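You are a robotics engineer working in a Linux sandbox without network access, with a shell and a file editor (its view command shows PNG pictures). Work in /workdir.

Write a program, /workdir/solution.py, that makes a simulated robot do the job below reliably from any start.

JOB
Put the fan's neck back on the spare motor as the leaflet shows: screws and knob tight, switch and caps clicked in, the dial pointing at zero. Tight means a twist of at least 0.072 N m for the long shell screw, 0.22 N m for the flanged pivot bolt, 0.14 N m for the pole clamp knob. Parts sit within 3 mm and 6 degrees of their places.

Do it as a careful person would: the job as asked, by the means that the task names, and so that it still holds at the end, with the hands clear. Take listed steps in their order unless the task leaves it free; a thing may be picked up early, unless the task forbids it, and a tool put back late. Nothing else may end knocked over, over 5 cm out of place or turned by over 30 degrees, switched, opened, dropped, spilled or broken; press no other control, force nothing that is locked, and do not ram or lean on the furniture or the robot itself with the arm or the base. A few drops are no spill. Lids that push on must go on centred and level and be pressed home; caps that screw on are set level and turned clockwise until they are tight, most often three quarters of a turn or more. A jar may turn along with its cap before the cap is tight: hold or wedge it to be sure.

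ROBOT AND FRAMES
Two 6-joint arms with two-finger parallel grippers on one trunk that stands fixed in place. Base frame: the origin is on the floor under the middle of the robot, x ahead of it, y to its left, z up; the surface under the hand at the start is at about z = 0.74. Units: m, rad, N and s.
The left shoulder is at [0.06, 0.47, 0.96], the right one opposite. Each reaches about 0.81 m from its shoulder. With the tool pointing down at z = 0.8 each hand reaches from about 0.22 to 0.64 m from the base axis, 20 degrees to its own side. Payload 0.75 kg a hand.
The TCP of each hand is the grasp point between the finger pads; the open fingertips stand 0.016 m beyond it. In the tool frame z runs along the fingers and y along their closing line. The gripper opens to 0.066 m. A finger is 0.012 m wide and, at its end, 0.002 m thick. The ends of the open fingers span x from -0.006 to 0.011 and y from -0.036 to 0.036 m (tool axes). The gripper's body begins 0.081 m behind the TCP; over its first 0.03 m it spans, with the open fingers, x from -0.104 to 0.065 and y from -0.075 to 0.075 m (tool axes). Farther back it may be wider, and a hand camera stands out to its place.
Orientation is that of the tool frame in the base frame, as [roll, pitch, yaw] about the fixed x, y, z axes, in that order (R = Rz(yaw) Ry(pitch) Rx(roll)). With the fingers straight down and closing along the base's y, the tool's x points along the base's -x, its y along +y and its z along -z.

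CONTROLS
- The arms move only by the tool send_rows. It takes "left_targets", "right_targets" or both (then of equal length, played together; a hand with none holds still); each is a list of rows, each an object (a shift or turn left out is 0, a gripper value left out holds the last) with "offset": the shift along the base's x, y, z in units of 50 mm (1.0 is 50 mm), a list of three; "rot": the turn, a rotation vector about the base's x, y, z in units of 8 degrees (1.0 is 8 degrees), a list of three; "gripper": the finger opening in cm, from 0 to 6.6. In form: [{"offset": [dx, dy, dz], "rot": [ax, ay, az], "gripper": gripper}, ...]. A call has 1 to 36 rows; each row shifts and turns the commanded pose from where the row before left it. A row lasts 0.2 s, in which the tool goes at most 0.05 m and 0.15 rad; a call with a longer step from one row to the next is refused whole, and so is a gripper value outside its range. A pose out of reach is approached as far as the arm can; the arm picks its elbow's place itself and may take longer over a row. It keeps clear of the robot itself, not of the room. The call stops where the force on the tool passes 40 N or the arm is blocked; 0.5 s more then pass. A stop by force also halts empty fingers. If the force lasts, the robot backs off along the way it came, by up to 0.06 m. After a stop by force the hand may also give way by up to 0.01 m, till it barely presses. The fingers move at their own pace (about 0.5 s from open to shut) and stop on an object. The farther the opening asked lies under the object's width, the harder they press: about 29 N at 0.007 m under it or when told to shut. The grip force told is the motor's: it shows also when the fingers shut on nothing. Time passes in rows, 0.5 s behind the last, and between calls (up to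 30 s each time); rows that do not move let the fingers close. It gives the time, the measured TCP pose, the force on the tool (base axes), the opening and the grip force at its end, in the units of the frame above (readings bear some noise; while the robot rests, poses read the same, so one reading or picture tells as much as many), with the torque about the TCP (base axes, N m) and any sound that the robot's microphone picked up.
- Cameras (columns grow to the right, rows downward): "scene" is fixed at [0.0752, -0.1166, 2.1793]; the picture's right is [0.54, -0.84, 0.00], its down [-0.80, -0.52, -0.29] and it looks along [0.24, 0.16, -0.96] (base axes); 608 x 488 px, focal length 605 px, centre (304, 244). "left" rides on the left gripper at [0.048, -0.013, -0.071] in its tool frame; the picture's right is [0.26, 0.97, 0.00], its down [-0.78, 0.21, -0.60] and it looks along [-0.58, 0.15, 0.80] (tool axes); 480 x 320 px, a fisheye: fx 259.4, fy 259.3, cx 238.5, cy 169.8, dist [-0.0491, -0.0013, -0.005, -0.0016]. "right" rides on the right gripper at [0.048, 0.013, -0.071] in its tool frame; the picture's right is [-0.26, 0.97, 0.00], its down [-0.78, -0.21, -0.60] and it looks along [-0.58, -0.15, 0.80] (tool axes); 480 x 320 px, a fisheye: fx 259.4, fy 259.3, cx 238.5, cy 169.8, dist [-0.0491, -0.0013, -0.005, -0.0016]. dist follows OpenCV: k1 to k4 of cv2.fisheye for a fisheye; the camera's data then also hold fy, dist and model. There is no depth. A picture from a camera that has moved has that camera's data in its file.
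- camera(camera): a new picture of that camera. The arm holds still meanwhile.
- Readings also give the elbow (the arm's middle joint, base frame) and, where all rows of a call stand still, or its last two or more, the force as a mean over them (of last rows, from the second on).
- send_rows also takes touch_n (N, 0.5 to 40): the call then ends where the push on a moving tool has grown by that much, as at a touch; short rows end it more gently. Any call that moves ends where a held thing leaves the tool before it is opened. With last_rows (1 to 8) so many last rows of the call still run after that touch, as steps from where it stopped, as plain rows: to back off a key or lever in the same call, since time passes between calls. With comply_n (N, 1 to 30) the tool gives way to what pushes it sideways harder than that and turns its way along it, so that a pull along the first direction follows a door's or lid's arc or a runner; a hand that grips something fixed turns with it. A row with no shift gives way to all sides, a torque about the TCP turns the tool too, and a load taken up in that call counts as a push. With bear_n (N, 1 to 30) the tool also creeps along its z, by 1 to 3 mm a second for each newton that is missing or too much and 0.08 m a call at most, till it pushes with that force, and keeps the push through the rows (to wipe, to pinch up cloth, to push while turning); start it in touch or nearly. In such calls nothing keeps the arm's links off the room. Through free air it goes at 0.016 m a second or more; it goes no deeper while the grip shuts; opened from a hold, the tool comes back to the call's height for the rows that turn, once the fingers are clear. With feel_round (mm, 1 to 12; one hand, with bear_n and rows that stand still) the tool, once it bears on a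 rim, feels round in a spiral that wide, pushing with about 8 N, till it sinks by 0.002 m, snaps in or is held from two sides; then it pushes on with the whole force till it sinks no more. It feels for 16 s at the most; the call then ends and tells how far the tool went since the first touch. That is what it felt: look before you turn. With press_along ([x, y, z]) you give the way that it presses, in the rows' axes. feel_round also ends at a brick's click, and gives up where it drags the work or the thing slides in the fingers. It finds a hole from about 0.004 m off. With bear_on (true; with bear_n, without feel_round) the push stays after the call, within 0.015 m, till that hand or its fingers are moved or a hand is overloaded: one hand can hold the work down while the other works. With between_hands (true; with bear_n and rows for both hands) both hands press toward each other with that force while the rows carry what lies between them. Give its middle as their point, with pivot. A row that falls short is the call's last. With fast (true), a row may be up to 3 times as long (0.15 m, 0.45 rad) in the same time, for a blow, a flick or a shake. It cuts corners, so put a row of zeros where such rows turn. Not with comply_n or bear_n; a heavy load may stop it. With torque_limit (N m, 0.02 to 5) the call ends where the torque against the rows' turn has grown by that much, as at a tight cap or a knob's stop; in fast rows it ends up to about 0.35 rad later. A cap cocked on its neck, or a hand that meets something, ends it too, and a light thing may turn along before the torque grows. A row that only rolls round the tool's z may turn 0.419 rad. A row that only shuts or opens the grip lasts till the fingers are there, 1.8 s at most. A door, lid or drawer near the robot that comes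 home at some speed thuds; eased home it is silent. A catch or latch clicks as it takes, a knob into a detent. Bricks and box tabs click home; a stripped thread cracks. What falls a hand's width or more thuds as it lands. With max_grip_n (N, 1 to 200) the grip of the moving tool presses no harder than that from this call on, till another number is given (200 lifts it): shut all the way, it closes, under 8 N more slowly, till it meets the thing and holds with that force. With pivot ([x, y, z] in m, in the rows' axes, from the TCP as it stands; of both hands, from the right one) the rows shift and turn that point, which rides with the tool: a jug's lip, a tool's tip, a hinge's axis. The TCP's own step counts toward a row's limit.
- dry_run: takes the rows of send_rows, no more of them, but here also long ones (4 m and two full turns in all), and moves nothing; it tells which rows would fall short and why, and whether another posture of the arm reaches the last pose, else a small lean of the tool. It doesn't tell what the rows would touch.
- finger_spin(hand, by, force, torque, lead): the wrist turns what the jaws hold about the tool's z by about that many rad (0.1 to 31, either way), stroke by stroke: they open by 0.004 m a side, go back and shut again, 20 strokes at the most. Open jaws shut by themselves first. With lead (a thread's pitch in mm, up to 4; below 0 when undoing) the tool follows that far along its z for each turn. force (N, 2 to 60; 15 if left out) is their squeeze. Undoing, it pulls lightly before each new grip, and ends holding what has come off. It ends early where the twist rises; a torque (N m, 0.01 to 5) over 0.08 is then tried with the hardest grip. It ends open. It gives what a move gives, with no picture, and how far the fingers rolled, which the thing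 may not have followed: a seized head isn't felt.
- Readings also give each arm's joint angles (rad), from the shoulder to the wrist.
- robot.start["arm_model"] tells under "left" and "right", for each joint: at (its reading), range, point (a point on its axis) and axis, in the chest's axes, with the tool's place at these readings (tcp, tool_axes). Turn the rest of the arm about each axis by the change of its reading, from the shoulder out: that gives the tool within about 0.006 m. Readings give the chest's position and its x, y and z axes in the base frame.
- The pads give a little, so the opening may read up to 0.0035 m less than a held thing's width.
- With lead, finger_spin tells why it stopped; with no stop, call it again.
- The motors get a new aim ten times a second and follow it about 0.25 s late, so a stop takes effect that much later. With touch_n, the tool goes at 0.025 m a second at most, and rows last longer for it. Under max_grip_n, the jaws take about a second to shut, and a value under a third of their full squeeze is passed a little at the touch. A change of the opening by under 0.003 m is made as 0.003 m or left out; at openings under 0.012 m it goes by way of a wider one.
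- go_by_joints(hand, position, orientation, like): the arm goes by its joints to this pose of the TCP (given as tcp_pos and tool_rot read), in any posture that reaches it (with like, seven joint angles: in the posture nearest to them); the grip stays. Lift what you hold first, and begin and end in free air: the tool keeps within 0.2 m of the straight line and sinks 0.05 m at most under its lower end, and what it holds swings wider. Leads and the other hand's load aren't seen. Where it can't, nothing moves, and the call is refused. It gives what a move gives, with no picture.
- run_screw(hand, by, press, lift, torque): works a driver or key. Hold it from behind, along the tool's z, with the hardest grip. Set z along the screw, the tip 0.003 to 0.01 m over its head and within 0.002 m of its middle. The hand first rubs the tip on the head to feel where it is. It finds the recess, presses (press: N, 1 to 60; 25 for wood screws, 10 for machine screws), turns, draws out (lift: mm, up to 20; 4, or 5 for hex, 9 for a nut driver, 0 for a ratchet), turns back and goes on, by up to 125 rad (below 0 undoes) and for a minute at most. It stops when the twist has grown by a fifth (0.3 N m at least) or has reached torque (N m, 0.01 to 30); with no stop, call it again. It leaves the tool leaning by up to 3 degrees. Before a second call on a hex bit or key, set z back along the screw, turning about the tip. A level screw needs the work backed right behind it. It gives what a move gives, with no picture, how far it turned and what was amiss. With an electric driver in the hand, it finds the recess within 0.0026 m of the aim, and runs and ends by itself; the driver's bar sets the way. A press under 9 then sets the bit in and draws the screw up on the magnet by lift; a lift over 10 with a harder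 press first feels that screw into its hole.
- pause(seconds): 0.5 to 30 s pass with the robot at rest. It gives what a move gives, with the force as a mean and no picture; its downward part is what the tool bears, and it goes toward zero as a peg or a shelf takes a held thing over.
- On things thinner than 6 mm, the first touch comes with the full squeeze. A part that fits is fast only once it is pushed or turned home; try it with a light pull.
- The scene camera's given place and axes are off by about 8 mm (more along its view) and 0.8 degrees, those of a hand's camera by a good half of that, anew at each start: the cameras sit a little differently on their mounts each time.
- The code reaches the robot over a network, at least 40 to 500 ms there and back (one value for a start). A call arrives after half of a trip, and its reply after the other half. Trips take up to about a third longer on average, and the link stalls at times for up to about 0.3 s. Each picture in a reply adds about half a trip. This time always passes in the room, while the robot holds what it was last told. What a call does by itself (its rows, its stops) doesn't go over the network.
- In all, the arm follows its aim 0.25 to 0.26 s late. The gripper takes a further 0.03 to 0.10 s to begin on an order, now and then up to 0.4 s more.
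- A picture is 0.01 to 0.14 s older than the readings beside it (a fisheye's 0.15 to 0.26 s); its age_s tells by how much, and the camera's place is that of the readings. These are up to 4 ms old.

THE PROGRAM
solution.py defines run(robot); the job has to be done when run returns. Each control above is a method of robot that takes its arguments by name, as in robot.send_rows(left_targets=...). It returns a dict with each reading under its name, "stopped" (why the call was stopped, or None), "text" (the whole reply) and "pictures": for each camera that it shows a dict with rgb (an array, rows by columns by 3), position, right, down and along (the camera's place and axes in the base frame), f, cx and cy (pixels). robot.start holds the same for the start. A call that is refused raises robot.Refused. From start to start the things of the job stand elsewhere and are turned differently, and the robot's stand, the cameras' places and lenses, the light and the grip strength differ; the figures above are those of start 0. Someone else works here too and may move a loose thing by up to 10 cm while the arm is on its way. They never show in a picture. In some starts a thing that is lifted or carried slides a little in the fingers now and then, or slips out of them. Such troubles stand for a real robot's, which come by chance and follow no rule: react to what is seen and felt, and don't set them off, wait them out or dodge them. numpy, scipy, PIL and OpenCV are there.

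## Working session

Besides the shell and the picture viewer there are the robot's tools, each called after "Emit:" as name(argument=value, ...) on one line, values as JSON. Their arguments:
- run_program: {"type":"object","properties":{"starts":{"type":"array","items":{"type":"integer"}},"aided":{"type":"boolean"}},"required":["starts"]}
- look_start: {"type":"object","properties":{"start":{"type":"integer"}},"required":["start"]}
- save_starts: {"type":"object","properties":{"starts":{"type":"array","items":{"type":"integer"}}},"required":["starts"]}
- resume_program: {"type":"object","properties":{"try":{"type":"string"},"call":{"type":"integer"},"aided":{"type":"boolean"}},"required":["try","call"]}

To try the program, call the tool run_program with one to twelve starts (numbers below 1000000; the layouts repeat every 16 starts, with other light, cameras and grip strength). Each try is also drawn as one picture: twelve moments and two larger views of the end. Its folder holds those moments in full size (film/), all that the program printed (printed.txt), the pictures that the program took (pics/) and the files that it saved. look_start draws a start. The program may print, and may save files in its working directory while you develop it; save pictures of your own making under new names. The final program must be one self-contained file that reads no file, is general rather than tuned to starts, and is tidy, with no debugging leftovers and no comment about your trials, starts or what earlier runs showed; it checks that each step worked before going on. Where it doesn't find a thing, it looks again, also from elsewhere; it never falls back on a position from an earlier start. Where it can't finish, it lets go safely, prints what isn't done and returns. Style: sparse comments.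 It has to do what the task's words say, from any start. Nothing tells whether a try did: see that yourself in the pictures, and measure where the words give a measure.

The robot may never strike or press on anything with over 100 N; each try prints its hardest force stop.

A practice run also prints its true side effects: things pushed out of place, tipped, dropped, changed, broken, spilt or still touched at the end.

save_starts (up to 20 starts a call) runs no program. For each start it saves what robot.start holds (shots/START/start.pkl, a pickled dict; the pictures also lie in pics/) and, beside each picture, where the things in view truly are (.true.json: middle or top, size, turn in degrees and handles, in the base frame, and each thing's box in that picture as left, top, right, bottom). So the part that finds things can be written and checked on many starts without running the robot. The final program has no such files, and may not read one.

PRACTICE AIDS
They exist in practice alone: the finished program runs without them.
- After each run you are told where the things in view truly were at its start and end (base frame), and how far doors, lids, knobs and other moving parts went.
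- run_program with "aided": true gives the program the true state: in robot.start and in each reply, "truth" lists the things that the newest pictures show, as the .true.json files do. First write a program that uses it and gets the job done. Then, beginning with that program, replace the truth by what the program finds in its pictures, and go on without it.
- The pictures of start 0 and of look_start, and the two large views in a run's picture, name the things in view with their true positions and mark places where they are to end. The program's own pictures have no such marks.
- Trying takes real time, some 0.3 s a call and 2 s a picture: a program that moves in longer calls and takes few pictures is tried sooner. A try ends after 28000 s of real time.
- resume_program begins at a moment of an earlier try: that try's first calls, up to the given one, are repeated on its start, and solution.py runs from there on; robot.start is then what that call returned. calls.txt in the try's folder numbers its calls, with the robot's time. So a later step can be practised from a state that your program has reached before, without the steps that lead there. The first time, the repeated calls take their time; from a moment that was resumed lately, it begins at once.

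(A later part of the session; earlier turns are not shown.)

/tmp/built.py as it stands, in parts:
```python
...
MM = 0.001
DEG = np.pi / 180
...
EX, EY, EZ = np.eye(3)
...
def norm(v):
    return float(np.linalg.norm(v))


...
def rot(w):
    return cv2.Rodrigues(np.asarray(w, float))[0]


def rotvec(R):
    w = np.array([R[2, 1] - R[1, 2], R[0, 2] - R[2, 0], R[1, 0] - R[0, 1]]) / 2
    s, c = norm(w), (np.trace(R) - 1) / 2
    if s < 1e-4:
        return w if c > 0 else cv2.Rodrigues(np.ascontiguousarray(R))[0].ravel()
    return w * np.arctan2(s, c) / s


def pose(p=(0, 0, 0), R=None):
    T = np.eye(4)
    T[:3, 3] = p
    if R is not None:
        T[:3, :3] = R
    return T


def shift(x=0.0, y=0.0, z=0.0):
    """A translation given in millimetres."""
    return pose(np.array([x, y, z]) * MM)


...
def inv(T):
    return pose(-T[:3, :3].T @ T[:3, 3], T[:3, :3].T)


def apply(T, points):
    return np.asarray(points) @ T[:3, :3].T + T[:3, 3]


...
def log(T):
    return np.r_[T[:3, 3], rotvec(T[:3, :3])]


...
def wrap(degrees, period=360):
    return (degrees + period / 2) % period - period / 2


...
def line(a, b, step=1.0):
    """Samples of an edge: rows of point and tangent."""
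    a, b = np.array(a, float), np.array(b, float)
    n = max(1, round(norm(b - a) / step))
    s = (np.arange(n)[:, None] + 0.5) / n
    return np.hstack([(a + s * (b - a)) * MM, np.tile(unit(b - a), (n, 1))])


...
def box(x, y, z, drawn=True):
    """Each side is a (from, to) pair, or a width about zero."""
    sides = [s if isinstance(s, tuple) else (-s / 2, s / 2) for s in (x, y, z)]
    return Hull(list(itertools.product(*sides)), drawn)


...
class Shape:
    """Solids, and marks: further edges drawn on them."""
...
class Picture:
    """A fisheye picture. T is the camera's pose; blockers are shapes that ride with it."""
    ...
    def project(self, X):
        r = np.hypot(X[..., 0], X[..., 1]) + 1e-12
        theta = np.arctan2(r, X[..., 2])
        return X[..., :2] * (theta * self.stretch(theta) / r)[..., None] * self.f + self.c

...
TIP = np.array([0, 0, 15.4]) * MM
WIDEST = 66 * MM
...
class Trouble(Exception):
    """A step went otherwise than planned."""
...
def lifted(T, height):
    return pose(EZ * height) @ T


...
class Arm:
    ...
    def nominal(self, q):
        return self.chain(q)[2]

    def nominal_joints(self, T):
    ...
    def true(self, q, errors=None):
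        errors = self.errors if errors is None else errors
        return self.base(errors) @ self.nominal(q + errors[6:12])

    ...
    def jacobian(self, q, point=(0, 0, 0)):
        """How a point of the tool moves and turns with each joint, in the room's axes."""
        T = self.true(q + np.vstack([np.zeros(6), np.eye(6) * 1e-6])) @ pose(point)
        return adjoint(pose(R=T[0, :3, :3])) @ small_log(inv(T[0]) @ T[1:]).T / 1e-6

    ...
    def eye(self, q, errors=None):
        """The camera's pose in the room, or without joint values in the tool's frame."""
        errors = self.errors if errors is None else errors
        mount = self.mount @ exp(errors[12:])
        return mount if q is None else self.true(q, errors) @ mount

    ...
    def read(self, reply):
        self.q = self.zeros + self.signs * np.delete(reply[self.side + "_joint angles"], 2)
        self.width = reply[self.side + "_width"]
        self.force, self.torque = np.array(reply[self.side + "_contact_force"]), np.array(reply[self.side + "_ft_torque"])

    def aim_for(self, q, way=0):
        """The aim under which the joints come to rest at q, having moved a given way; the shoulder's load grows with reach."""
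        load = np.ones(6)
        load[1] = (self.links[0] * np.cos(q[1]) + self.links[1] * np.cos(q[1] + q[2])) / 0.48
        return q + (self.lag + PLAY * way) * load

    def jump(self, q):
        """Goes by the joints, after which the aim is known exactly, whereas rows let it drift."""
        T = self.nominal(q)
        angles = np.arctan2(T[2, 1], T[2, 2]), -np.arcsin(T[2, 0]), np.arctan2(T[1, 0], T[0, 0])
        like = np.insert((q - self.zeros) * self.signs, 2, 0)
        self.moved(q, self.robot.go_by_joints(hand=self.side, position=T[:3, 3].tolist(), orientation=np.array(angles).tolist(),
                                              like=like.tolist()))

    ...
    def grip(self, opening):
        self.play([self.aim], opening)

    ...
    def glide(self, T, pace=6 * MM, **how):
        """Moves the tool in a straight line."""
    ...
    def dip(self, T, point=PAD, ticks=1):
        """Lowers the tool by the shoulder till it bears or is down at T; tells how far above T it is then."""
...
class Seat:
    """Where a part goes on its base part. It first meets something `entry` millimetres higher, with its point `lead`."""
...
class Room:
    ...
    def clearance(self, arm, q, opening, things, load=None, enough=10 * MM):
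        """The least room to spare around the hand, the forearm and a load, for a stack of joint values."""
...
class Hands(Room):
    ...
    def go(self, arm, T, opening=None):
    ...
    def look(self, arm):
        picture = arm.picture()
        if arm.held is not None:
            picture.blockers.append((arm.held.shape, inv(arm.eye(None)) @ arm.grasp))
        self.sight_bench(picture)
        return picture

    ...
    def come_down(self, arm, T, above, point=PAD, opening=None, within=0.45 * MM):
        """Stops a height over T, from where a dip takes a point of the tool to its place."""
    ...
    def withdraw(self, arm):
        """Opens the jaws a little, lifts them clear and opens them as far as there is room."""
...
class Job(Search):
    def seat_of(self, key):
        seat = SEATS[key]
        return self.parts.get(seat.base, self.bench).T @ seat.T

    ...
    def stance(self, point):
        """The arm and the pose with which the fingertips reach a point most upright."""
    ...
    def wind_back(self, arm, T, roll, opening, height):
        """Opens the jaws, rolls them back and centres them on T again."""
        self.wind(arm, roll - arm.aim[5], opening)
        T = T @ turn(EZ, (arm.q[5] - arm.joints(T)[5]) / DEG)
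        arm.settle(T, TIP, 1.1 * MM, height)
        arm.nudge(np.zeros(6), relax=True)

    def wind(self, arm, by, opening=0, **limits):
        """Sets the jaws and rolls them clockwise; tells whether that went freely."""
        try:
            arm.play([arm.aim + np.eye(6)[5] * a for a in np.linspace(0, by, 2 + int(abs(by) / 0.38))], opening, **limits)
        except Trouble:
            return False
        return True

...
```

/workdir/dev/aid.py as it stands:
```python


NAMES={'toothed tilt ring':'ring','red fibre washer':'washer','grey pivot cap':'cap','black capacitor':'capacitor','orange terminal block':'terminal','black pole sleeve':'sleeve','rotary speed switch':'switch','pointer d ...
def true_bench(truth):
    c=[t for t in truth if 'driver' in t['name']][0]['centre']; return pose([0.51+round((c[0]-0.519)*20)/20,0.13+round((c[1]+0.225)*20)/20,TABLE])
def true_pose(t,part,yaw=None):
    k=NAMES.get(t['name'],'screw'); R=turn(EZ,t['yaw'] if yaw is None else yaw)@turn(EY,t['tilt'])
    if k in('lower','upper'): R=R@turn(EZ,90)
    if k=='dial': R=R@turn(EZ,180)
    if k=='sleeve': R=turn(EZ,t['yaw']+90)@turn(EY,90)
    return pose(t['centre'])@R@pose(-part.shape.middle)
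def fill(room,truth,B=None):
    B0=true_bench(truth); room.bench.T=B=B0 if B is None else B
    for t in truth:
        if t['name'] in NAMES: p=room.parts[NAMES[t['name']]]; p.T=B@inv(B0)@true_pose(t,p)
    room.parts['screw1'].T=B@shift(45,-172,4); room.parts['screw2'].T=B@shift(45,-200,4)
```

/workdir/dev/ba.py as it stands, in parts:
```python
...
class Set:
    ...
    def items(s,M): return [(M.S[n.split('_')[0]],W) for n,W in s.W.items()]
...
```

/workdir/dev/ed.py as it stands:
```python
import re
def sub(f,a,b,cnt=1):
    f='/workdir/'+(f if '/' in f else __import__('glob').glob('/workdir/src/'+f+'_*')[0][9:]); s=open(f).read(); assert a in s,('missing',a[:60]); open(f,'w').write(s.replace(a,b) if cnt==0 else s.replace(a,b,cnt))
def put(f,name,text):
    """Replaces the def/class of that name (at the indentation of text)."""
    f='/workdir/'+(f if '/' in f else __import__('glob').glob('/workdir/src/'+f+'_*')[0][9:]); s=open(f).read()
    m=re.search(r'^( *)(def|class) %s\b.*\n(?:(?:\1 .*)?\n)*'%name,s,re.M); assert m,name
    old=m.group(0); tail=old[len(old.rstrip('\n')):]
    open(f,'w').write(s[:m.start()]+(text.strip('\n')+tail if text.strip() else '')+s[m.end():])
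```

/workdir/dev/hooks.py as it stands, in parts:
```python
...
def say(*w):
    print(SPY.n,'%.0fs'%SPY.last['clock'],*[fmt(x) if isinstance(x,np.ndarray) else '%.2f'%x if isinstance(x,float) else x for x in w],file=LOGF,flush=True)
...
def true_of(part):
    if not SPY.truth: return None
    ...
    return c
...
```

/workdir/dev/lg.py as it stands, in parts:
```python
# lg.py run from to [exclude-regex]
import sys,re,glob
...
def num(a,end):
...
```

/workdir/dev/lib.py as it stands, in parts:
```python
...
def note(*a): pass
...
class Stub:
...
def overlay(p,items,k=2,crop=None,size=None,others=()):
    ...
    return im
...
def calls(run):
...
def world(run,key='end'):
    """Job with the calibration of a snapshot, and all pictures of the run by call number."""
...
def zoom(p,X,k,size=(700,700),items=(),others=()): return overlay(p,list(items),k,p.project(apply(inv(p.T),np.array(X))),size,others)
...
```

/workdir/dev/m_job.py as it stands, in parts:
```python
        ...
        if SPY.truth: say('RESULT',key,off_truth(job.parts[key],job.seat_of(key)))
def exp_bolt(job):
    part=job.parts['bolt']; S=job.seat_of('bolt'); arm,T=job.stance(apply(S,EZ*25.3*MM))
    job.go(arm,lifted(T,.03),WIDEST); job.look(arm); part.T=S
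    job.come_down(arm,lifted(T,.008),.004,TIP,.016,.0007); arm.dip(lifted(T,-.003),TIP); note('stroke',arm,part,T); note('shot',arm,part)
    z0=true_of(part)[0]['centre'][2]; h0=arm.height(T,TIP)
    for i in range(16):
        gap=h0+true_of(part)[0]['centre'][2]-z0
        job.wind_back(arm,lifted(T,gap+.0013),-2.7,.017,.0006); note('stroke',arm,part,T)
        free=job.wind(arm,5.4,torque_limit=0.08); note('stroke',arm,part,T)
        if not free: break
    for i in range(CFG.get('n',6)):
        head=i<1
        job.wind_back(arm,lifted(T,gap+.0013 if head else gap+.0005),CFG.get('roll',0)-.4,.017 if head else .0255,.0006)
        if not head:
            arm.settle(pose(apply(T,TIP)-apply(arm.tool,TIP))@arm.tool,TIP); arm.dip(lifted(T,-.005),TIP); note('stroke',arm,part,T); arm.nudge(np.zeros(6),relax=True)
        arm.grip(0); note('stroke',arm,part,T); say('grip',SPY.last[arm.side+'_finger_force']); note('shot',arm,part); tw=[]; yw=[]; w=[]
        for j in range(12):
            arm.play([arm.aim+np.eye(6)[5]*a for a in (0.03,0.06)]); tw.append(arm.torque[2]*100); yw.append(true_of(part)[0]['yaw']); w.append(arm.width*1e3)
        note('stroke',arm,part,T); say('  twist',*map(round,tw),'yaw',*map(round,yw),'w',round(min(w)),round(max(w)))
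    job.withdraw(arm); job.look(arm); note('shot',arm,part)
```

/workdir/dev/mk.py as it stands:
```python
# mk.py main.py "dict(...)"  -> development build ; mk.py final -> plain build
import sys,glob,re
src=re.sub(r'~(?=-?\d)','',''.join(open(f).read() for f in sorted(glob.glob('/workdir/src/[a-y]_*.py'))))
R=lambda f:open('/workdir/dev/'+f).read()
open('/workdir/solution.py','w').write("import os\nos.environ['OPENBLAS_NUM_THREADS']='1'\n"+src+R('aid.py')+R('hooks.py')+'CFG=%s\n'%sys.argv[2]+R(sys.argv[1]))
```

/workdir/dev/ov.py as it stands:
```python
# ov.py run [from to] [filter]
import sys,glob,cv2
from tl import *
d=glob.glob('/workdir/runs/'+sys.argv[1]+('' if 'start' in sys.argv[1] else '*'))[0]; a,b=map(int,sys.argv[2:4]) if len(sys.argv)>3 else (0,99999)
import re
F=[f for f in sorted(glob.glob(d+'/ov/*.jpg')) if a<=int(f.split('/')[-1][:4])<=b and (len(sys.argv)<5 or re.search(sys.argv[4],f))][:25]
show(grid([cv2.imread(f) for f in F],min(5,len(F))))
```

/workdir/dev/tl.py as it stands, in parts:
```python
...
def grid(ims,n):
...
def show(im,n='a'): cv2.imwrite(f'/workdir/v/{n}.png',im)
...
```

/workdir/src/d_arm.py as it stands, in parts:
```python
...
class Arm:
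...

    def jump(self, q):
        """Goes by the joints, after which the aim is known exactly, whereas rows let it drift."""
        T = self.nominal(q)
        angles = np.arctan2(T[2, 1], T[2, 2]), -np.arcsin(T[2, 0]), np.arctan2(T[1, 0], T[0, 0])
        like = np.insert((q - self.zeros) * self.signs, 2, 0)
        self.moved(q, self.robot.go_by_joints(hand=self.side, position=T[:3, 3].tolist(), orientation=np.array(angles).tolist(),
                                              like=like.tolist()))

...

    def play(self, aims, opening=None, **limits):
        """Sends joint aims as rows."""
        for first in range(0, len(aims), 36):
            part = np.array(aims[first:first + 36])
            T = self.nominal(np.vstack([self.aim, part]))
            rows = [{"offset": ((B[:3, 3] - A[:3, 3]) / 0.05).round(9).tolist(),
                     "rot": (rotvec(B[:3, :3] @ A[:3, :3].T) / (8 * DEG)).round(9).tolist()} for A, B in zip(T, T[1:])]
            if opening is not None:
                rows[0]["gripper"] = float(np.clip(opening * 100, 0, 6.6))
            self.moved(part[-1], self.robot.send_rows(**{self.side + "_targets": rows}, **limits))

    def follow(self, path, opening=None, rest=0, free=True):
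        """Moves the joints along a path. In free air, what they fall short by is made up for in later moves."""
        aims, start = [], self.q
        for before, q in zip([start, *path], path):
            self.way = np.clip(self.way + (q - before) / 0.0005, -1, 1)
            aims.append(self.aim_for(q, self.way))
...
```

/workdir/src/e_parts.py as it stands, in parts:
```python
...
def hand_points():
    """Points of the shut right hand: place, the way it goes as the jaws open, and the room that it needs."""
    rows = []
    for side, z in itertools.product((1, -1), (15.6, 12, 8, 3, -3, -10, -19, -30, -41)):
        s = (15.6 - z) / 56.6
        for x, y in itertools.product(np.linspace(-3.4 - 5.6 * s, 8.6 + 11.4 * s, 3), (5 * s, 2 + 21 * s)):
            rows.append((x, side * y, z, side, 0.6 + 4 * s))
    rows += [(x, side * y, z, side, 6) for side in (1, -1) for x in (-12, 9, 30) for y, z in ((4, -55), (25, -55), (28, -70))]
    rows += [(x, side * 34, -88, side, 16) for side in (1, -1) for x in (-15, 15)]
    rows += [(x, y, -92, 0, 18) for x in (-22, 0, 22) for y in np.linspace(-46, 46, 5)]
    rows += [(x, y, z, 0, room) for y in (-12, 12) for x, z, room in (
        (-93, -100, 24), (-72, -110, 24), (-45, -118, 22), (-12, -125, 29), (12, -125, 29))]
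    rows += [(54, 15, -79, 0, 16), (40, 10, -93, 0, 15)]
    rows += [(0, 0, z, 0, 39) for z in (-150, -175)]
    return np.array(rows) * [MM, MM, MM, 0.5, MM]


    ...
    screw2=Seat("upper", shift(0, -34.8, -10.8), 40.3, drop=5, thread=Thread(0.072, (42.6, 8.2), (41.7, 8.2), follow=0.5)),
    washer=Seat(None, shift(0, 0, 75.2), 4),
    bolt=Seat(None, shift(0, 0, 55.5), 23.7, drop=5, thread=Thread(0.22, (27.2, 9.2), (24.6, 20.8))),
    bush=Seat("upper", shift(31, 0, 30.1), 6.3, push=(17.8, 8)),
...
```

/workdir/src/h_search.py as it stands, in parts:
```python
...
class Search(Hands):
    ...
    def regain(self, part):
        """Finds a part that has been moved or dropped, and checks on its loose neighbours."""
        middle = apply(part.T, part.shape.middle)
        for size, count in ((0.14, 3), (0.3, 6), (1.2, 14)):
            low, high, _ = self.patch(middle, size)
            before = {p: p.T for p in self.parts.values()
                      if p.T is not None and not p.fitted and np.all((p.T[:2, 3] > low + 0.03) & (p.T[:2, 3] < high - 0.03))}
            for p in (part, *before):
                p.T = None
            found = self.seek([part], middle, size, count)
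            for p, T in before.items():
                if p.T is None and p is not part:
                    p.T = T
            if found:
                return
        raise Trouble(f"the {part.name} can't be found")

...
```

```bash
cd /workdir/dev; export OMP_NUM_THREADS=1 OPENBLAS_NUM_THREADS=1; cat > s10.py <<'E'
from lib import *
for run in sys.argv[1:]:
    L=calls(run); job=Job(Stub(L[0][3]))
    for n,name,k,r in L[1:]:
        if 'clock' in r:
            arm=job.arms['right_targets' in k or k.get('hand')=='right']; q0=arm.q; arm.read(r)
            if norm(arm.force)>21 or (run.endswith('63') and n in(201,202,229,232)):
                print(run[-2:],n,name[:2],arm.side[0],'q',arm.q,'dq1 %.3f'%(arm.q-q0)[1],'F',arm.force.round(),'tau',(arm.jacobian(arm.q).T@np.r_[arm.force,arm.torque])[:5].round(1))
E
python s10.py 023_start63 023_start52 023_start49 | head -30
```

```text
63 80 go r q [ 0.94 -0.42  0.54 -0.79  1.38 -1.6 ] dq1 0.010 F [-13. -18.  -1.] tau [-3.   1.4  4.   0.4  4.2]
63 167 se l q [-1.16 -0.27  0.46  0.05  1.29 -0.19] dq1 0.768 F [-8. 20.  3.] tau [0.7 2.2 4.9 0.  4.6]
63 170 se l q [-1.16 -0.27  0.53  0.04  1.22 -0.19] dq1 -0.004 F [ 12. -28.  -7.] tau [-0.4 -1.2 -5.8  0.1 -5.7]
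63 200 se r q [ 0.47 -0.46  0.62  0.45  1.25  1.76] dq1 1.290 F [-20. -18.  29.] tau [ -1.5 -13.3  -1.7   0.5   6.2]
63 201 go r q [ 0.48 -0.44  0.62  0.44  1.25  1.75] dq1 0.022 F [10.  5. -5.] tau [-1.3  1.7 -1.2 -0.4 -2.3]
63 202 se r q [ 0.47 -0.44  0.62  0.44  1.25  1.75] dq1 0.000 F [2. 1. 0.] tau [ 0.  -0.4 -0.5  0.2 -0.3]
63 210 go r q [ 1.02 -0.4   0.61 -0.76  1.51 -1.33] dq1 0.010 F [-12. -19.   0.] tau [-2.8  1.6  4.3  0.7  4.1]
63 229 se r q [ 0.52 -0.29  0.66  0.46  1.1  -1.47] dq1 0.000 F [-2. -0.  5.] tau [ 0.5 -2.2 -0.7  0.3  0.5]
63 230 se r q [ 0.51 -0.37  0.64  0.43  1.19 -1.42] dq1 -0.075 F [ 14.  12. -30.] tau [ 0.9 15.3  4.6 -0.9 -3.1]
63 232 se r q [ 0.51 -0.37  0.65  0.43  1.18 -1.42] dq1 -0.002 F [-4. -1. -2.] tau [ 0.9  2.3  2.1 -0.2  1.2]
63 268 go l q [-1.33 -0.56  0.76  0.4   1.68  0.13] dq1 -0.007 F [  6. -24.  -3.] tau [-1.7  0.2 -4.6  0.2 -4.5]
63 284 se l q [-1.23 -0.36  0.57  0.43  1.26  0.91] dq1 0.277 F [-8. 20.  2.] tau [ 1.4  1.8  4.6 -0.4  4. ]
63 285 go l q [-1.23 -0.35  0.56  0.43  1.26  0.91] dq1 0.004 F [-8. 21.  2.] tau [ 1.7  1.6  4.5 -0.3  4.1]
52 38 se r q [ 0.53 -0.43  0.66 -0.44  1.03 -2.21] dq1 0.485 F [-21. -11.   1.] tau [-1.2  1.7  5.1  0.4  4.1]
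52 78 se l q [-1.17 -0.34  0.73  0.18  0.77 -0.14] dq1 0.014 F [-8. 20.  5.] tau [ 0.8  0.8  4.5 -0.2  3.5]
52 85 se l q [-1.17 -0.39  0.73  0.18  0.82 -0.14] dq1 -0.054 F [  9. -23.  -8.] tau [-1.1  0.4 -4.6  0.1 -4.3]
52 160 se l q [-1.13 -0.38  0.68  0.12  1.25 -0.07] dq1 0.799 F [-10.  20.   2.] tau [ 0.2  2.7  5.9 -0.1  4.7]
52 163 se l q [-1.13 -0.35  0.68  0.12  1.21 -0.06] dq1 0.033 F [-9. 19.  3.] tau [ 0.6  2.3  5.5 -0.2  4.4]
49 47 se r q [ 1.03 -0.64  0.77 -0.14  1.66 -1.36] dq1 -0.096 F [12. 22. -1.] tau [ 1.1 -1.  -5.8 -0.  -5.1]
49 118 se l q [-0.64 -0.51  0.61  0.01  1.48 -0.39] dq1 0.084 F [-19.  16.  -2.] tau [0.9 2.8 5.9 0.2 4.5]
49 119 go l q [-0.64 -0.5   0.6   0.01  1.48 -0.39] dq1 0.004 F [-18.  15.  -2.] tau [0.6 2.5 5.5 0.2 4.4]
49 167 go l q [-1.19 -0.26  0.44  0.02  1.29 -0.15] dq1 0.002 F [-10.  23.   3.] tau [-0.2  2.5  5.4 -0.2  5. ]
49 207 se l q [-0.52 -0.73  1.03 -0.09  1.39  1.41] dq1 -0.075 F [ 18. -11.  -2.] tau [ 0.2 -0.3 -5.2 -0.2 -4.1]
49 208 go l q [-0.52 -0.73  1.03 -0.09  1.38  1.41] dq1 -0.002 F [ 18. -12.  -4.] tau [-0.2  0.4 -4.9 -0.4 -4.1]
49 253 se r q [ 1.07 -0.56  0.78 -0.51  1.64 -0.76] dq1 1.199 F [-11. -19.  -0.] tau [-1.8  1.4  4.9  0.8  4. ]
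49 259 se r q [ 0.64 -0.46  0.58  0.24  1.4   0.02] dq1 0.059 F [-18. -14.  -0.] tau [ 1.   2.4  5.5 -0.2  4.8]
49 260 go r q [ 0.64 -0.45  0.57  0.24  1.4   0.02] dq1 0.005 F [-19. -15.  -1.] tau [ 1.   2.6  5.7 -0.2  4.8]
49 274 go l q [-0.55 -0.59  0.75  0.19  1.46  0.66] dq1 0.009 F [-18.  11.  -2.] tau [ 0.8  2.2  5.4 -0.1  4. ]
49 290 se r q [ 0.04 -0.54  0.6   0.35  1.69  0.37] dq1 0.110 F [-25.  -0.  -2.] tau [ 2.   2.   5.4 -0.1  4.7]
49 291 go r q [ 0.04 -0.54  0.59  0.35  1.69  0.37] dq1 0.002 F [-22.  -1.  -2.] tau [ 1.4  1.8  4.7 -0.2  3.9]
```

```bash
cd /workdir/dev; export OMP_NUM_THREADS=1 OPENBLAS_NUM_THREADS=1; grep -n -A14 "def surroundings_shape\|def stands_shape" ../src/b_shapes.py | grep -v "^[0-9]*-$" | cut -c1-200 | head -22; python - <<'E'
from lib import *
job,P=world('023_start63')
print([n for n in P if 195<n<240])
ims=[overlay(P[n],[(job.bench.shape,job.bench.T)],1.5) for n in (222,231)]
show(grid(ims,2))
a=job.arms[1]
for n,name,k,r in calls('023_start63'):
    if n in(200,201,220,221,223,224,230,232,234,236,237,238,239) and 'clock' in r:
        a.read(r); print(n,name,len(k.get('right_targets',[])),r['clock'],(a.q*1000).round(),a.force.round(),job.clearance(a,a.q[None],a.width,[(job.bench.shape,job.bench.T)],enough=.04)*1000)
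E
```

```text
47:def stands_shape():
48-    rack_top, block_top, tray, rail, rails, seat_top = 26.1, 70.0, 5.8, 6.4, (-172.0, -127.3), 12.2
49-    solids = [
50-        box((28.2, 62.1), (-284.6, -154.9), (0, rack_top)),
51-        box((-13.7, 35.9), (-382.9, -333.4), (0, block_top)),
52-        box((-183.5, -116.2), (-154.7, -95.3), (0, tray)),
53-        box(rails, (-140.8, -135.6), (tray, rail)),
54-        box(rails, (-114.0, -108.8), (tray, rail)),
55-        box((-139.7, -109.6), (-374.7, -344.7), (0, seat_top)),
56-        box((-208.4, -191.0), (-319.7, -280.2), (0, 8.8)),
57-    ]
58-    row = 45.2
59-    marks = [circle(3.1, rack_top, row, -229.7), circle(3.0, rack_top, row, -263.7),
60-             circle(4.0, block_top, 11.1, -358.1), circle(5.5, seat_top, -124.6, -359.8)]
61-    return Shape(solids, marks)
--
64:def surroundings_shape():
65-    """The screwdriver in its block, the walls, and the other fan with its propeller and leaflet."""
66-    return Shape([
67-        tube(15, 105, 211, place=shift(9, -357), drawn=False),
68-        tube(4, 70, 105, place=shift(10, -357), drawn=False),
69-        box((-500, 500), (645, 800), (0, 900), False),
[196, 207, 211, 216, 222, 231, 235]
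200 send_rows 23 330.1 [ 471. -460.  624.  447. 1250. 1755.] [-20. -18.  29.] [16.86]
201 go_by_joints 0 331.0 [ 475. -438.  623.  443. 1247. 1753.] [10.  5. -5.] [16.11]
220 send_rows 36 390.9 [  501.  -370.   659.   449.  1156. -1432.] [6. 1. 5.] [11.87]
221 go_by_joints 0 391.7 [  501.  -363.   659.   447.  1154. -1432.] [-12.  -8.   3.] [11.58]
223 send_rows 3 393.1 [  513.  -310.   654.   454.  1116. -1453.] [-6. -5.  4.] [3.98]
224 send_rows 2 394.1 [  515.  -298.   654.   456.  1106. -1458.] [-7. -5.  5.] [0.31]
230 send_rows 9 400.7 [  513.  -368.   642.   426.  1191. -1423.] [ 14.  12. -30.] [8.92]
232 send_rows 36 402.9 [  511.  -370.   645.   426.  1182. -1416.] [-4. -1. -2.] [9.82]
234 send_rows 2 404.7 [  511.  -398.   614.   421.  1219. -1402.] [ 2.  1. -7.] [12.59]
236 send_rows 35 416.8 [1225. -698. 1315. -565.  907. 1539.] [-1.  1.  4.] [37.39]
237 go_by_joints 0 417.6 [1225. -687. 1350. -576.  852. 1574.] [2. 2. 4.] [34.07]
238 send_rows 2 418.6 [1222. -663. 1350. -593.  819. 1596.] [-3. -7.  5.] [29.54]
239 send_rows 3 419.8 [1222. -644. 1350. -602.  807. 1610.] [-4. -8.  5.] [27.4]
```

View /workdir/v/a.png

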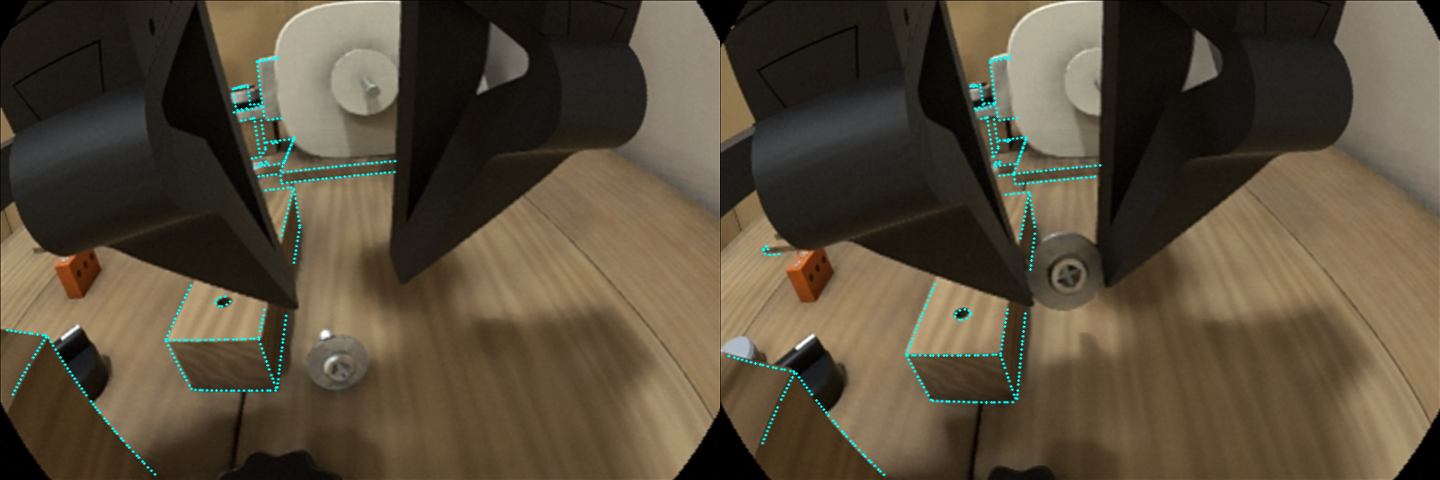

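```bash
cd /workdir/dev; export OMP_NUM_THREADS=1 OPENBLAS_NUM_THREADS=1; python - <<'E'
from lib import *
job,P=world('023_start63')
a=job.arms[1]; last=None
for n,name,k,r in calls('023_start63'):
    for t in r.get('truth') or []:
        if 'driver' in t['name'] and 'block' not in t['name']:
            s=str({k:v for k,v in t.items() if k not in('box','name')})[:230]
            if s!=last: print(n,t['name'],s); last=s
    if n in(200,201,220,224,229,230,234) and 'clock' in r:
        a.read(r); print(n,[(apply(inv(a.tool)@job.bench.T,np.array([9,-357,z])*MM)*1e3).round() for z in (105,160,211)],a.width)
print(job.bench.T[:3,3],true_bench(job.truth)[:3,3])
E
```

```text
0 yellow cross screwdriver {'centre': [0.469, -0.175, 0.848], 'size': [0.204, 0.034, 0.031], 'yaw': 83.0, 'tilt': 86, 'foot_top_z': [0.745, 0.951], 'handles': [[0.469, -0.179, 0.904]]}
200 [array([ -46., -101.,   -2.]), array([-20., -98., -50.]), array([  4., -96., -95.])] 0.0274
201 [array([-41., -99., -12.]), array([-16., -97., -61.]), array([   8.,  -95., -106.])] 0.0274
207 yellow cross screwdriver {'centre': [0.469, -0.172, 0.848], 'size': [0.204, 0.034, 0.031], 'yaw': 66.0, 'tilt': 88, 'foot_top_z': [0.745, 0.95], 'handles': [[0.468, -0.175, 0.904]]}
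220 [array([ 28.,  92., -61.]), array([   3.,   90., -110.]), array([ -20.,   88., -155.])] 0.0274
222 yellow cross screwdriver {'centre': [0.468, -0.173, 0.848], 'size': [0.204, 0.034, 0.031], 'yaw': 71.0, 'tilt': 88, 'foot_top_z': [0.745, 0.95], 'handles': [[0.467, -0.175, 0.904]]}
224 [array([ 15.,  87., -98.]), array([  -9.,   85., -148.]), array([ -31.,   84., -194.])] 0.0274
229 [array([  14.,   87., -102.]), array([ -11.,   85., -151.]), array([ -33.,   84., -197.])] 0.0193
230 [array([ 31.,  88., -58.]), array([   8.,   87., -107.]), array([ -14.,   86., -153.])] 0.0193
231 yellow cross screwdriver {'centre': [0.468, -0.177, 0.848], 'size': [0.204, 0.034, 0.031], 'yaw': 81.0, 'tilt': 85, 'foot_top_z': [0.745, 0.951], 'handles': [[0.467, -0.182, 0.904]]}
234 [array([ 42.,  94., -37.]), array([ 18.,  91., -86.]), array([  -4.,   89., -132.])] 0.0193
235 yellow cross screwdriver {'centre': [0.468, -0.177, 0.848], 'size': [0.204, 0.034, 0.031], 'yaw': 81.0, 'tilt': 85, 'foot_top_z': [0.744, 0.951], 'handles': [[0.468, -0.182, 0.904]]}
[0.46 0.18 0.74] [0.46 0.18 0.74]
```

```bash
cd /workdir/dev; export OMP_NUM_THREADS=1 OPENBLAS_NUM_THREADS=1; python - <<'E'
from lib import *
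job,P=world('023_start63')
a=job.arms[1]
L={n:(name,k,r) for n,name,k,r in calls('023_start63')}
a.read(L[199][2]); T=a.nominal(a.q)
for i,row in enumerate(L[200][1]['right_targets']):
    T=pose(T[:3,3]+np.array(row['offset'])*.05, rot(np.array(row['rot'])*8*DEG)@T[:3,:3])
    if i>13: print(i,[(apply(inv(a.true(a.nominal_joints(T)))@job.bench.T,np.array([9,-357,z])*MM)*1e3).round() for z in (211,)])
a.read(L[200][2]); print((inv(job.bench.T)@a.tool).round(2))
# the other hand as a camera sees it
best=[]
for run in ('023_start63','023_start52','023_start49'):
    S=calls(run)[0][3]; j=Job(Stub(S))
    for x,y in (j.arms,j.arms[::-1]):
        p=Picture(S['pictures'][x.side]); X=apply(inv(p.T)@y.tool,np.array([0,0,-.1])); print(run,x.side,p.project(X),norm(X))
S=calls('023_start63')[0][3]; j=Job(Stub(S)); p=Picture(S['pictures']['scene'])
rail=Shape([box((-22,22),(-75,75),(-111,-81))])
show(grid([zoom(p,apply(a.tool,[0,0,-.1]),5,(600,600),[(rail,a.tool)]) for a in j.arms],2))
E
```

```text
14 [array([ 55., -21.,  86.])]
15 [array([ 40., -43.,  64.])]
16 [array([ 23., -60.,  40.])]
17 [array([  5., -72.,  14.])]
18 [array([-13., -80., -13.])]
19 [array([ -9., -84., -42.])]
20 [array([ -4., -86., -71.])]
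21 [array([   1.,  -88., -101.])]
22 [array([   6.,  -87., -130.])]
[[-0.15  0.99 -0.02  0.1 ]
 [ 0.87  0.14  0.47 -0.3 ]
 [ 0.47  0.05 -0.88  0.13]
 [ 0.    0.    0.    1.  ]]
023_start63 left [-103.05  202.34] 0.3132542005445737
023_start63 right [655.44 117.34] 0.3001073178067138
023_start52 left [-172.92   84.55] 0.2641564938156379
023_start52 right [576.1  237.57] 0.28871065402013546
023_start49 left [-92.41 204.84] 0.2655178393577089
023_start49 right [667.55 143.81] 0.25331520685237213Traceback (most recent call last):
  File "<stdin>", line 16, in <module>
  File "/tmp/built.py", line 484, in __init__
    self.f, self.c, self.k = np.array([data["f"], data["fy"]]), np.array([data["cx"], data["cy"]]), data["dist"]
                                                  ~~~~^^^^^^
KeyError: 'fy'
```

View /workdir/v/a.png

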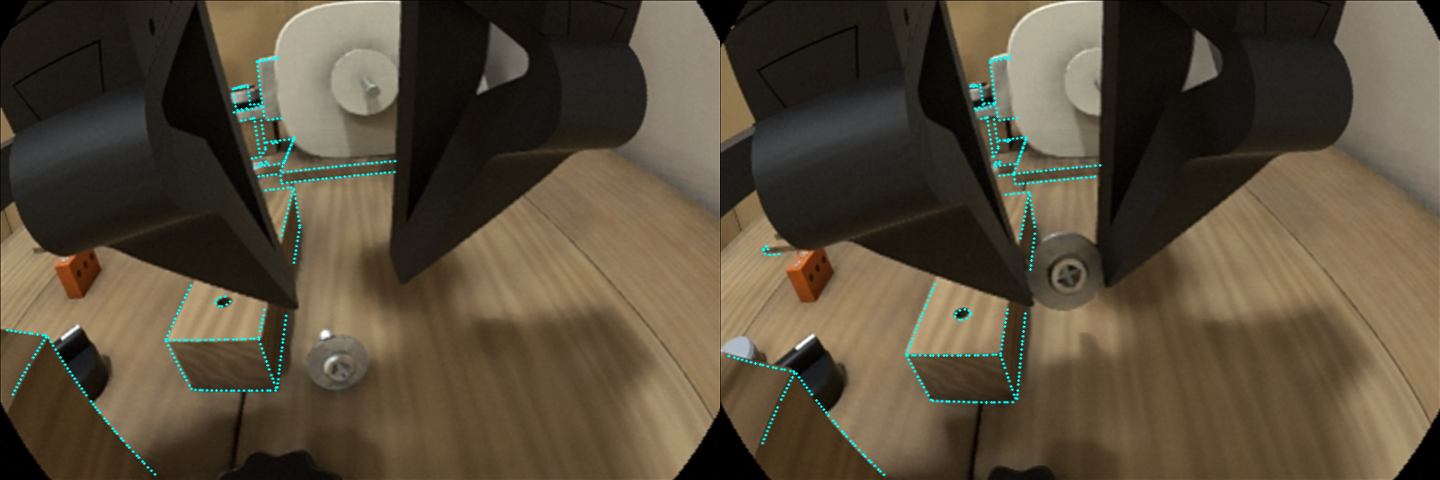

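```bash
cd /workdir/dev; export OMP_NUM_THREADS=1 OPENBLAS_NUM_THREADS=1; python - <<'E'
from ed import *
sub('e',"""    rows += [(x, y, -92, 0, 18) for x in (-22, 0, 22) for y in np.linspace(-46, 46, 5)]
""","""    rows += [(x, y, -92, 0, 18) for x in (-22, 0, 22) for y in np.linspace(-46, 46, 5)]
    rows += [(x, y, -98, 0, 18) for x in (-10, 10) for y in (-61, 61)]
""")
put('d','moved','''
    def moved(self, aim, reply, mend=True):
        self.read(reply)
        self.aim = aim
        self.clicked |= any(line.startswith("heard") and ("snap" in line or "click" in line) for line in reply["text"].splitlines())
        if reply["stopped"]:
            self.aim, self.way = self.q, np.zeros(6)
            if mend:
                with contextlib.suppress(self.robot.Refused):
                    self.jump(self.aim_for(self.q), mend=False)
            raise Trouble(f"the {self.side} arm was stopped")
''')
sub('d',"def jump(self, q):","def jump(self, q, mend=True):")
sub('d',"like=like.tolist()))","like=like.tolist()), mend)")
put('d','play','''
    def play(self, aims, opening=None, **limits):
        """Sends joint aims as rows."""
        steps = []
        for a, b in zip([self.aim, *aims], aims):
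            way = log(inv(self.nominal(a)) @ self.nominal(b)) * np.any(a[:5] != b[:5])
            steps += list(np.linspace(a, b, 2 + int(max(norm(way[:3]) / 0.048, norm(way[3:]) / 0.145)))[1:])
        for first in range(0, len(steps), 36):
            part = np.array(steps[first:first + 36])
            T = self.nominal(np.vstack([self.aim, part]))
            rows = [{"offset": ((B[:3, 3] - A[:3, 3]) / 0.05).round(9).tolist(),
                     "rot": (rotvec(B[:3, :3] @ A[:3, :3].T) / (8 * DEG)).round(9).tolist()} for A, B in zip(T, T[1:])]
            if opening is not None:
                rows[0]["gripper"] = float(np.clip(opening * 100, 0, 6.6))
            self.moved(part[-1], self.robot.send_rows(**{self.side + "_targets": rows}, **limits))
''')
sub('e',"washer=Seat(None, shift(0, 0, 75.2), 4)","washer=Seat(None, shift(0, 0, 75.9), 3.5)")
sub('e',"bolt=Seat(None, shift(0, 0, 55.5), 23.7, drop=5,","bolt=Seat(None, shift(0, 0, 56.3), 23, drop=6,")
sub('h',"""                if p.T is None and p is not part:
                    p.T = T
            if found:
                return
""","""                if p.T is None:
                    p.T = T
            if found:
                return
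""")
sub('h',"""                      if p.T is not None and not p.fitted and np.all((p.T[:2, 3] > low + 0.03) & (p.T[:2, 3] < high - 0.03))}
            for p in (part, *before):
""","""                      if p is part or p.T is not None and not p.fitted and np.all((p.T[:2, 3] > low + 0.03) & (p.T[:2, 3] < high - 0.03))}
            for p in before:
""")
sub('h',"        middle = apply(part.T, part.shape.middle)\n        for size","        middle = apply(self.bench.T if part.T is None else part.T, part.shape.middle)\n        for size")
E
(timeout 1500 python t3.py > /tmp/t3.txt 2>&1 &) ; python lg.py 023_start52 turn_bolt 99999 'TEXT|grip ' | tail -32 | cut -c1-170; python lg.py 023_start63 turn_bolt 99999 'TEXT|grip |stroke' | tail -8 | cut -c1-170
```

```text
230 refine pivot bolt n 175 score 0.57 moved 0.3,0.1,7.5 0.2,0.1,0.0 est-true 0.3,0.1,0.7 tilt 0/0 yaw 73/13.0
230 refine pivot bolt n 175 score 0.66 moved 0.8,0.8,7.7 4.5,-3.0,-0.0 est-true 0.8,0.8,0.8 tilt 5/0 yaw 73/13.0
230 STEP turn_bolt real 276 cpu 43
237 settled -0.6,0.2,4.4 rot -0.1,-0.1,-0.0 F -2.5,2.1,-2.5 w 16.2 z 108.6
244 stroke q5 0.01 w 16.2 Fz 9 -1.3,0.7,6.8 [0.51, 0.33, 0.817] 12.00
252 stroke q5 -2.76 w 16.2 Fz -0 0.5,0.1,8.4 [0.51, 0.33, 0.817] 94.00
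253 stroke q5 2.63 w 9.1 Fz 0 1.0,-0.1,8.8 [0.51, 0.33, 0.816] 162.00
257 stroke q5 -2.76 w 17.1 Fz -3 -1.7,0.5,6.4 [0.51, 0.33, 0.816] 161.00
258 stroke q5 2.63 w 9.1 Fz -1 -0.7,-0.1,6.9 [0.51, 0.33, 0.815] -147.00
262 stroke q5 -2.77 w 17.1 Fz -1 -1.1,0.6,6.1 [0.51, 0.33, 0.815] -147.00
263 stroke q5 2.62 w 9.0 Fz -0 -0.8,-0.0,6.1 [0.51, 0.33, 0.814] -105.00
267 stroke q5 -2.77 w 17.0 Fz -1 -0.9,-0.1,4.6 [0.51, 0.33, 0.814] -105.00
268 stroke q5 2.62 w 9.1 Fz -0 0.6,0.1,5.1 [0.51, 0.33, 0.813] -56.00
271 stroke q5 -2.76 w 17.1 Fz -0 0.2,-0.8,4.2 [0.51, 0.33, 0.813] -57.00
272 stroke q5 2.62 w 8.9 Fz -0 0.6,0.2,4.2 [0.51, 0.33, 0.812] -8.00
278 stroke q5 -2.76 w 16.9 Fz -2 -0.2,-1.1,3.4 [0.51, 0.33, 0.812] -8.00
279 stroke q5 2.63 w 9.1 Fz 0 0.8,0.4,3.4 [0.51, 0.33, 0.811] 34.00
283 stroke q5 -2.78 w 17.1 Fz -1 1.0,-0.5,2.6 [0.51, 0.33, 0.811] 34.00
284 stroke q5 2.61 w 8.7 Fz -0 3.6,0.8,2.6 [0.51, 0.33, 0.811] 111.00
289 stroke q5 -2.78 w 16.7 Fz -0 0.7,-0.5,2.5 [0.51, 0.33, 0.811] 111.00
290 stroke q5 -0.68 w 0.0 Fz -0 -3.8,-7.0,1.9 [0.51, 0.33, 0.811] 112.00
299 stroke q5 -0.66 w 8.3 Fz 1 -0.3,-0.4,3.9 [0.51, 0.33, 0.811] 113.00
309 FAILED bolt the left arm was stopped
312 RESULT bolt est-true 0.0,0.0,-0.9 tilt 0/0 yaw -2/116.0
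312 STEP end real 390 cpu 43

426   twist -1 1 2 -2 1 1 -2 9 -2 4 0 0 yaw -125 -128 -132 -135 -139 -142 -145 -149 -152 -155 -159 -162 w 19 19
459   twist 4 0 0 -1 1 -2 -2 3 1 0 0 -1 yaw -165 -168 -171 -175 -178 178 175 171 168 164 161 158 w 19 19
494   twist 6 6 2 2 1 2 3 6 2 1 3 0 yaw 155 151 147 144 141 137 133 130 126 122 119 115 w 19 19
535   twist 4 7 8 1 5 6 5 6 3 9 8 38 yaw 113 110 106 102 99 96 93 89 86 82 79 78 w 19 20
572   twist 5 7 6 4 9 5 6 5 7 47 49 47 yaw 77 74 71 68 65 61 59 55 52 52 50 48 w 19 20
577 RESULT bolt est-true 0.0,0.0,-4.8 tilt 0/0 yaw -0/49.0
577 STEP end real 677 cpu 77
```

```bash
cd /workdir/dev; python - <<'E'
from ed import *
put('dev/m_job.py','exp_bolt','''
def exp_bolt(job):
    part=job.parts['bolt']; S=job.seat_of('bolt'); arm,T=job.stance(apply(S,EZ*23.7*MM))
    job.go(arm,lifted(T,.03),WIDEST); job.look(arm); part.T=S
    job.come_down(arm,lifted(T,.002),.002,TIP,.030,.0007); arm.dip(lifted(T,.002),TIP); arm.grip(0); note('stroke',arm,part,T); arm.grip(.0235)
    h=arm.dip(lifted(T,-.004),TIP); note('stroke',arm,part,T); note('shot',arm,part); T=lifted(T,h); arm.glide(lifted(T,.002))
    yaw=lambda:true_of(part)[0]['yaw']
    def sampled(n,step):
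        out=[]
        for j in range(n):
            y=yaw(); arm.play([arm.aim+np.eye(6)[5]*a for a in (step/2,step)]); out.append('%d/%d'%(round(arm.torque[2]*100),yaw()))
            if step>.1 and wrap(y-yaw())<step*30: break
        note('stroke',arm,part,T); say('  ',*out); return j<n-1
    for i in range(8):
        job.wind_back(arm,lifted(T,.0015 if i<5 else .0006),-2.7,.028,.0008 if i<5 else .0004); note('stroke',arm,part,T)
        if i<6: job.wind(arm,5.4); note('stroke',arm,part,T); say('Tz',arm.torque[2])
        else:
            arm.grip(0)
            if sampled(27,.2): break
    note('shot',arm,part)
    for i in range(3):
        arm.grip(.028); job.wind(arm,-.4+1.5*(i==1)-arm.aim[5],.028); G=pose(apply(T,TIP)-apply(arm.tool,[.0025,0,.0154]))@arm.tool
        job.wind_back(arm,lifted(G,.0004),arm.aim[5],.028,.0003); arm.grip(0); note('stroke',arm,part,T); sampled(12,.06); note('shot',arm,part)
    job.withdraw(arm); job.look(arm); note('shot',arm,part)
''')
E
python mk.py m_job.py "dict(steps=['bolt'],exp=['bolt'],state=('023_start52','turn_bolt'))"; cat /tmp/t3.txt | tail -20
```

```text
(no output)
```

Emit:
resume_program(try="023_start52", call=230, aided=true)

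```text
start 52: the program ran to its end; ended at 499 s after 133 calls; force stops 1, the hardest at 40 N; side effects: none; picture: runs/024_start52/film.png
truly, at the start (base frame, m): toothed tilt ring middle [0.348, -0.101, 0.744], turned -146.0 degrees; lower neck shell middle [0.429, 0.473, 0.757], turned 18.0 degrees; black capacitor middle [0.301, 0.246, 0.755], turned -19.0 degrees; orange terminal block middle [0.466, -0.066, 0.752], turned -158.0 degrees; black pole sleeve middle [0.284, 0.352, 0.756], turned -16.0 degrees; upper neck shell middle [0.46, 0.652, 0.758], turned 91.0 degrees; red fibre washer middle [0.329, -0.028, 0.742], turned -75.0 degrees; rotary speed switch middle [0.482, 0.164, 0.754], turned -4.0 degrees; flanged pivot bolt middle [0.313, 0.07, 0.747], turned -145.0 degrees; grey pivot cap middle [0.411, 0.038, 0.747], turned 62.0 degrees; pointer dial middle [0.399, 0.107, 0.751], turned -79.0 degrees; rubber cord bush middle [0.532, 0.242, 0.749], turned -175.0 degrees; pole clamp knob middle [0.507, 0.113, 0.753], turned -10.0 degrees; yellow cross screwdriver middle [0.519, -0.025, 0.848], turned 83.0 degrees
truly, at the end (base frame, m): toothed tilt ring middle [0.511, 0.33, 0.802], turned -75.0 degrees; lower neck shell middle [0.429, 0.329, 0.803], turned -89.0 degrees; black capacitor middle [0.301, 0.246, 0.755], turned -19.0 degrees; orange terminal block middle [0.466, -0.066, 0.752], turned -158.0 degrees; black pole sleeve middle [0.284, 0.352, 0.756], turned -16.0 degrees; upper neck shell middle [0.46, 0.652, 0.758], turned 91.0 degrees; red fibre washer middle [0.509, 0.331, 0.818], turned -48.0 degrees; rotary speed switch middle [0.482, 0.164, 0.754], turned -4.0 degrees; flanged pivot bolt middle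 [0.51, 0.33, 0.811], turned 35.0 degrees; grey pivot cap middle [0.411, 0.038, 0.747], turned 62.0 degrees; pointer dial middle [0.399, 0.107, 0.751], turned -79.0 degrees; rubber cord bush middle [0.532, 0.242, 0.749], turned -175.0 degrees; pole clamp knob middle [0.507, 0.113, 0.753], turned -10.0 degrees; black guard pin middle [0.392, -0.61, 0.876], turned -90.0 degrees; new propeller middle [0.368, -0.416, 0.757], turned -40.0 degrees; cracked propeller middle [0.459, -0.729, 0.874], turned -70.0 degrees
FAILED bolt the left arm was stopped
```

```bash
cd /workdir/dev; python lg.py 024_start52 0 99999 | cut -c1-200; python ov.py 024_start52 0 9999 shot; cat /tmp/t3.txt
```

```text
230 STEP bolt real 244 cpu 1
230 STEP turn_bolt real 244 cpu 1
236 settled -0.4,-0.3,3.2 rot 0.1,-0.0,0.0 F -0.1,-0.2,-1.9 w 30.0 z 100.6
240 stroke q5 0.01 w 19.5 Fz 3 -1.6,1.1,1.1 [0.51, 0.33, 0.817] 13.00
246 stroke q5 0.01 w 23.4 Fz 9 -0.7,0.7,0.0 [0.51, 0.33, 0.817] 13.00
254 stroke q5 -2.69 w 28.5 Fz -0 0.6,-1.3,1.8 [0.51, 0.33, 0.817] 13.00
255 stroke q5 2.70 w 19.4 Fz -1 -0.2,-0.0,1.2 [0.51, 0.33, 0.816] 65.00
255 Tz -0.08
257 stroke q5 -2.69 w 28.4 Fz 0 0.5,-1.3,1.2 [0.51, 0.33, 0.816] 65.00
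258 TEXT stopped in row 3 (left hand): the force on the tool passed its limit at 40 N (the readings are from after the stop); the commanded pose is now the measured one
259 stroke q5 -2.58 w 9.1 Fz 1 1.1,-0.3,3.6 [0.51, 0.33, 0.816] 54.00
259 Tz 0.02
262 stroke q5 -2.69 w 28.1 Fz -2 -0.4,0.7,0.5 [0.51, 0.33, 0.816] 54.00
263 stroke q5 2.70 w 9.2 Fz -0 1.2,0.5,2.2 [0.51, 0.33, 0.815] 109.00
263 Tz 0.05
265 stroke q5 -2.69 w 28.2 Fz -1 0.4,-0.6,2.2 [0.51, 0.33, 0.815] 109.00
266 stroke q5 2.70 w 9.1 Fz 0 2.0,0.5,1.9 [0.51, 0.33, 0.814] 164.00
266 Tz 0.10
268 stroke q5 -2.70 w 28.1 Fz -1 0.2,0.1,3.1 [0.51, 0.33, 0.814] 164.00
269 stroke q5 2.69 w 9.1 Fz -1 0.5,-0.1,2.2 [0.51, 0.33, 0.813] -146.00
269 Tz 0.10
274 stroke q5 -2.70 w 28.1 Fz -2 1.1,0.1,0.4 [0.51, 0.33, 0.813] -146.00
275 stroke q5 2.69 w 9.1 Fz 0 0.5,0.3,0.3 [0.51, 0.33, 0.812] -96.00
275 Tz 0.08
277 stroke q5 -2.69 w 28.1 Fz -1 1.3,-0.6,0.4 [0.51, 0.33, 0.812] -96.00
305 stroke q5 2.70 w 9.0 Fz 0 1.7,0.3,0.1 [0.51, 0.33, 0.811] -48.00
305    5/-107 2/-118 11/-130 8/-142 3/-153 4/-165 6/-176 6/172 6/161 6/149 5/137 8/126 7/114 -6/102 4/91 6/79 10/68 8/56 12/45 12/33 13/22 11/10 16/-2 1/-13 11/-25 14/-37
313 stroke q5 -2.70 w 28.0 Fz 0 1.3,-0.0,0.5 [0.51, 0.33, 0.811] -48.00
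338 stroke q5 2.09 w 9.1 Fz 0 0.5,-0.3,0.0 [0.51, 0.33, 0.811] 50.00
338    -5/-59 9/-70 2/-81 4/-92 8/-104 8/-115 4/-126 -3/-138 4/-149 4/-161 6/-172 5/177 5/166 10/154 8/143 6/132 6/120 -2/109 5/98 4/86 6/75 11/64 6/54 10/50
352 stroke q5 -0.40 w 9.2 Fz 1 2.3,0.0,1.0 [0.51, 0.33, 0.811] 50.00
359 TEXT stopped in row 2 (left hand): the held thing left the tool; the commanded pose is now the measured one
360 FAILED bolt the left arm was stopped
363 RESULT bolt est-true 0.0,0.0,-0.0 tilt 0/0 yaw -2/35.0
363 STEP end real 414 cpu 1
```

View /workdir/v/a.png

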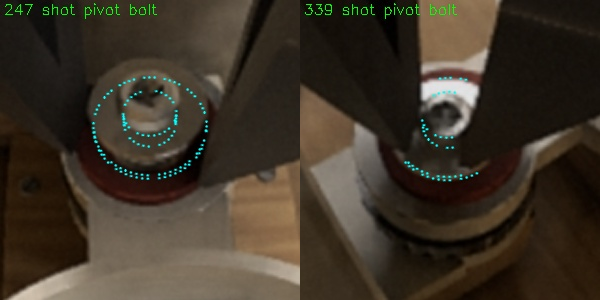

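```bash
cd /workdir/dev; sed -i 's/T=lifted(T,h); arm.glide/T=lifted(T,h-.004); arm.glide/' m_job.py; python mk.py m_job.py "dict(steps=['bolt'],exp=['bolt'],state=('023_start52','turn_bolt'))"; cat /tmp/t3.txt
```

```text
(no output)
```

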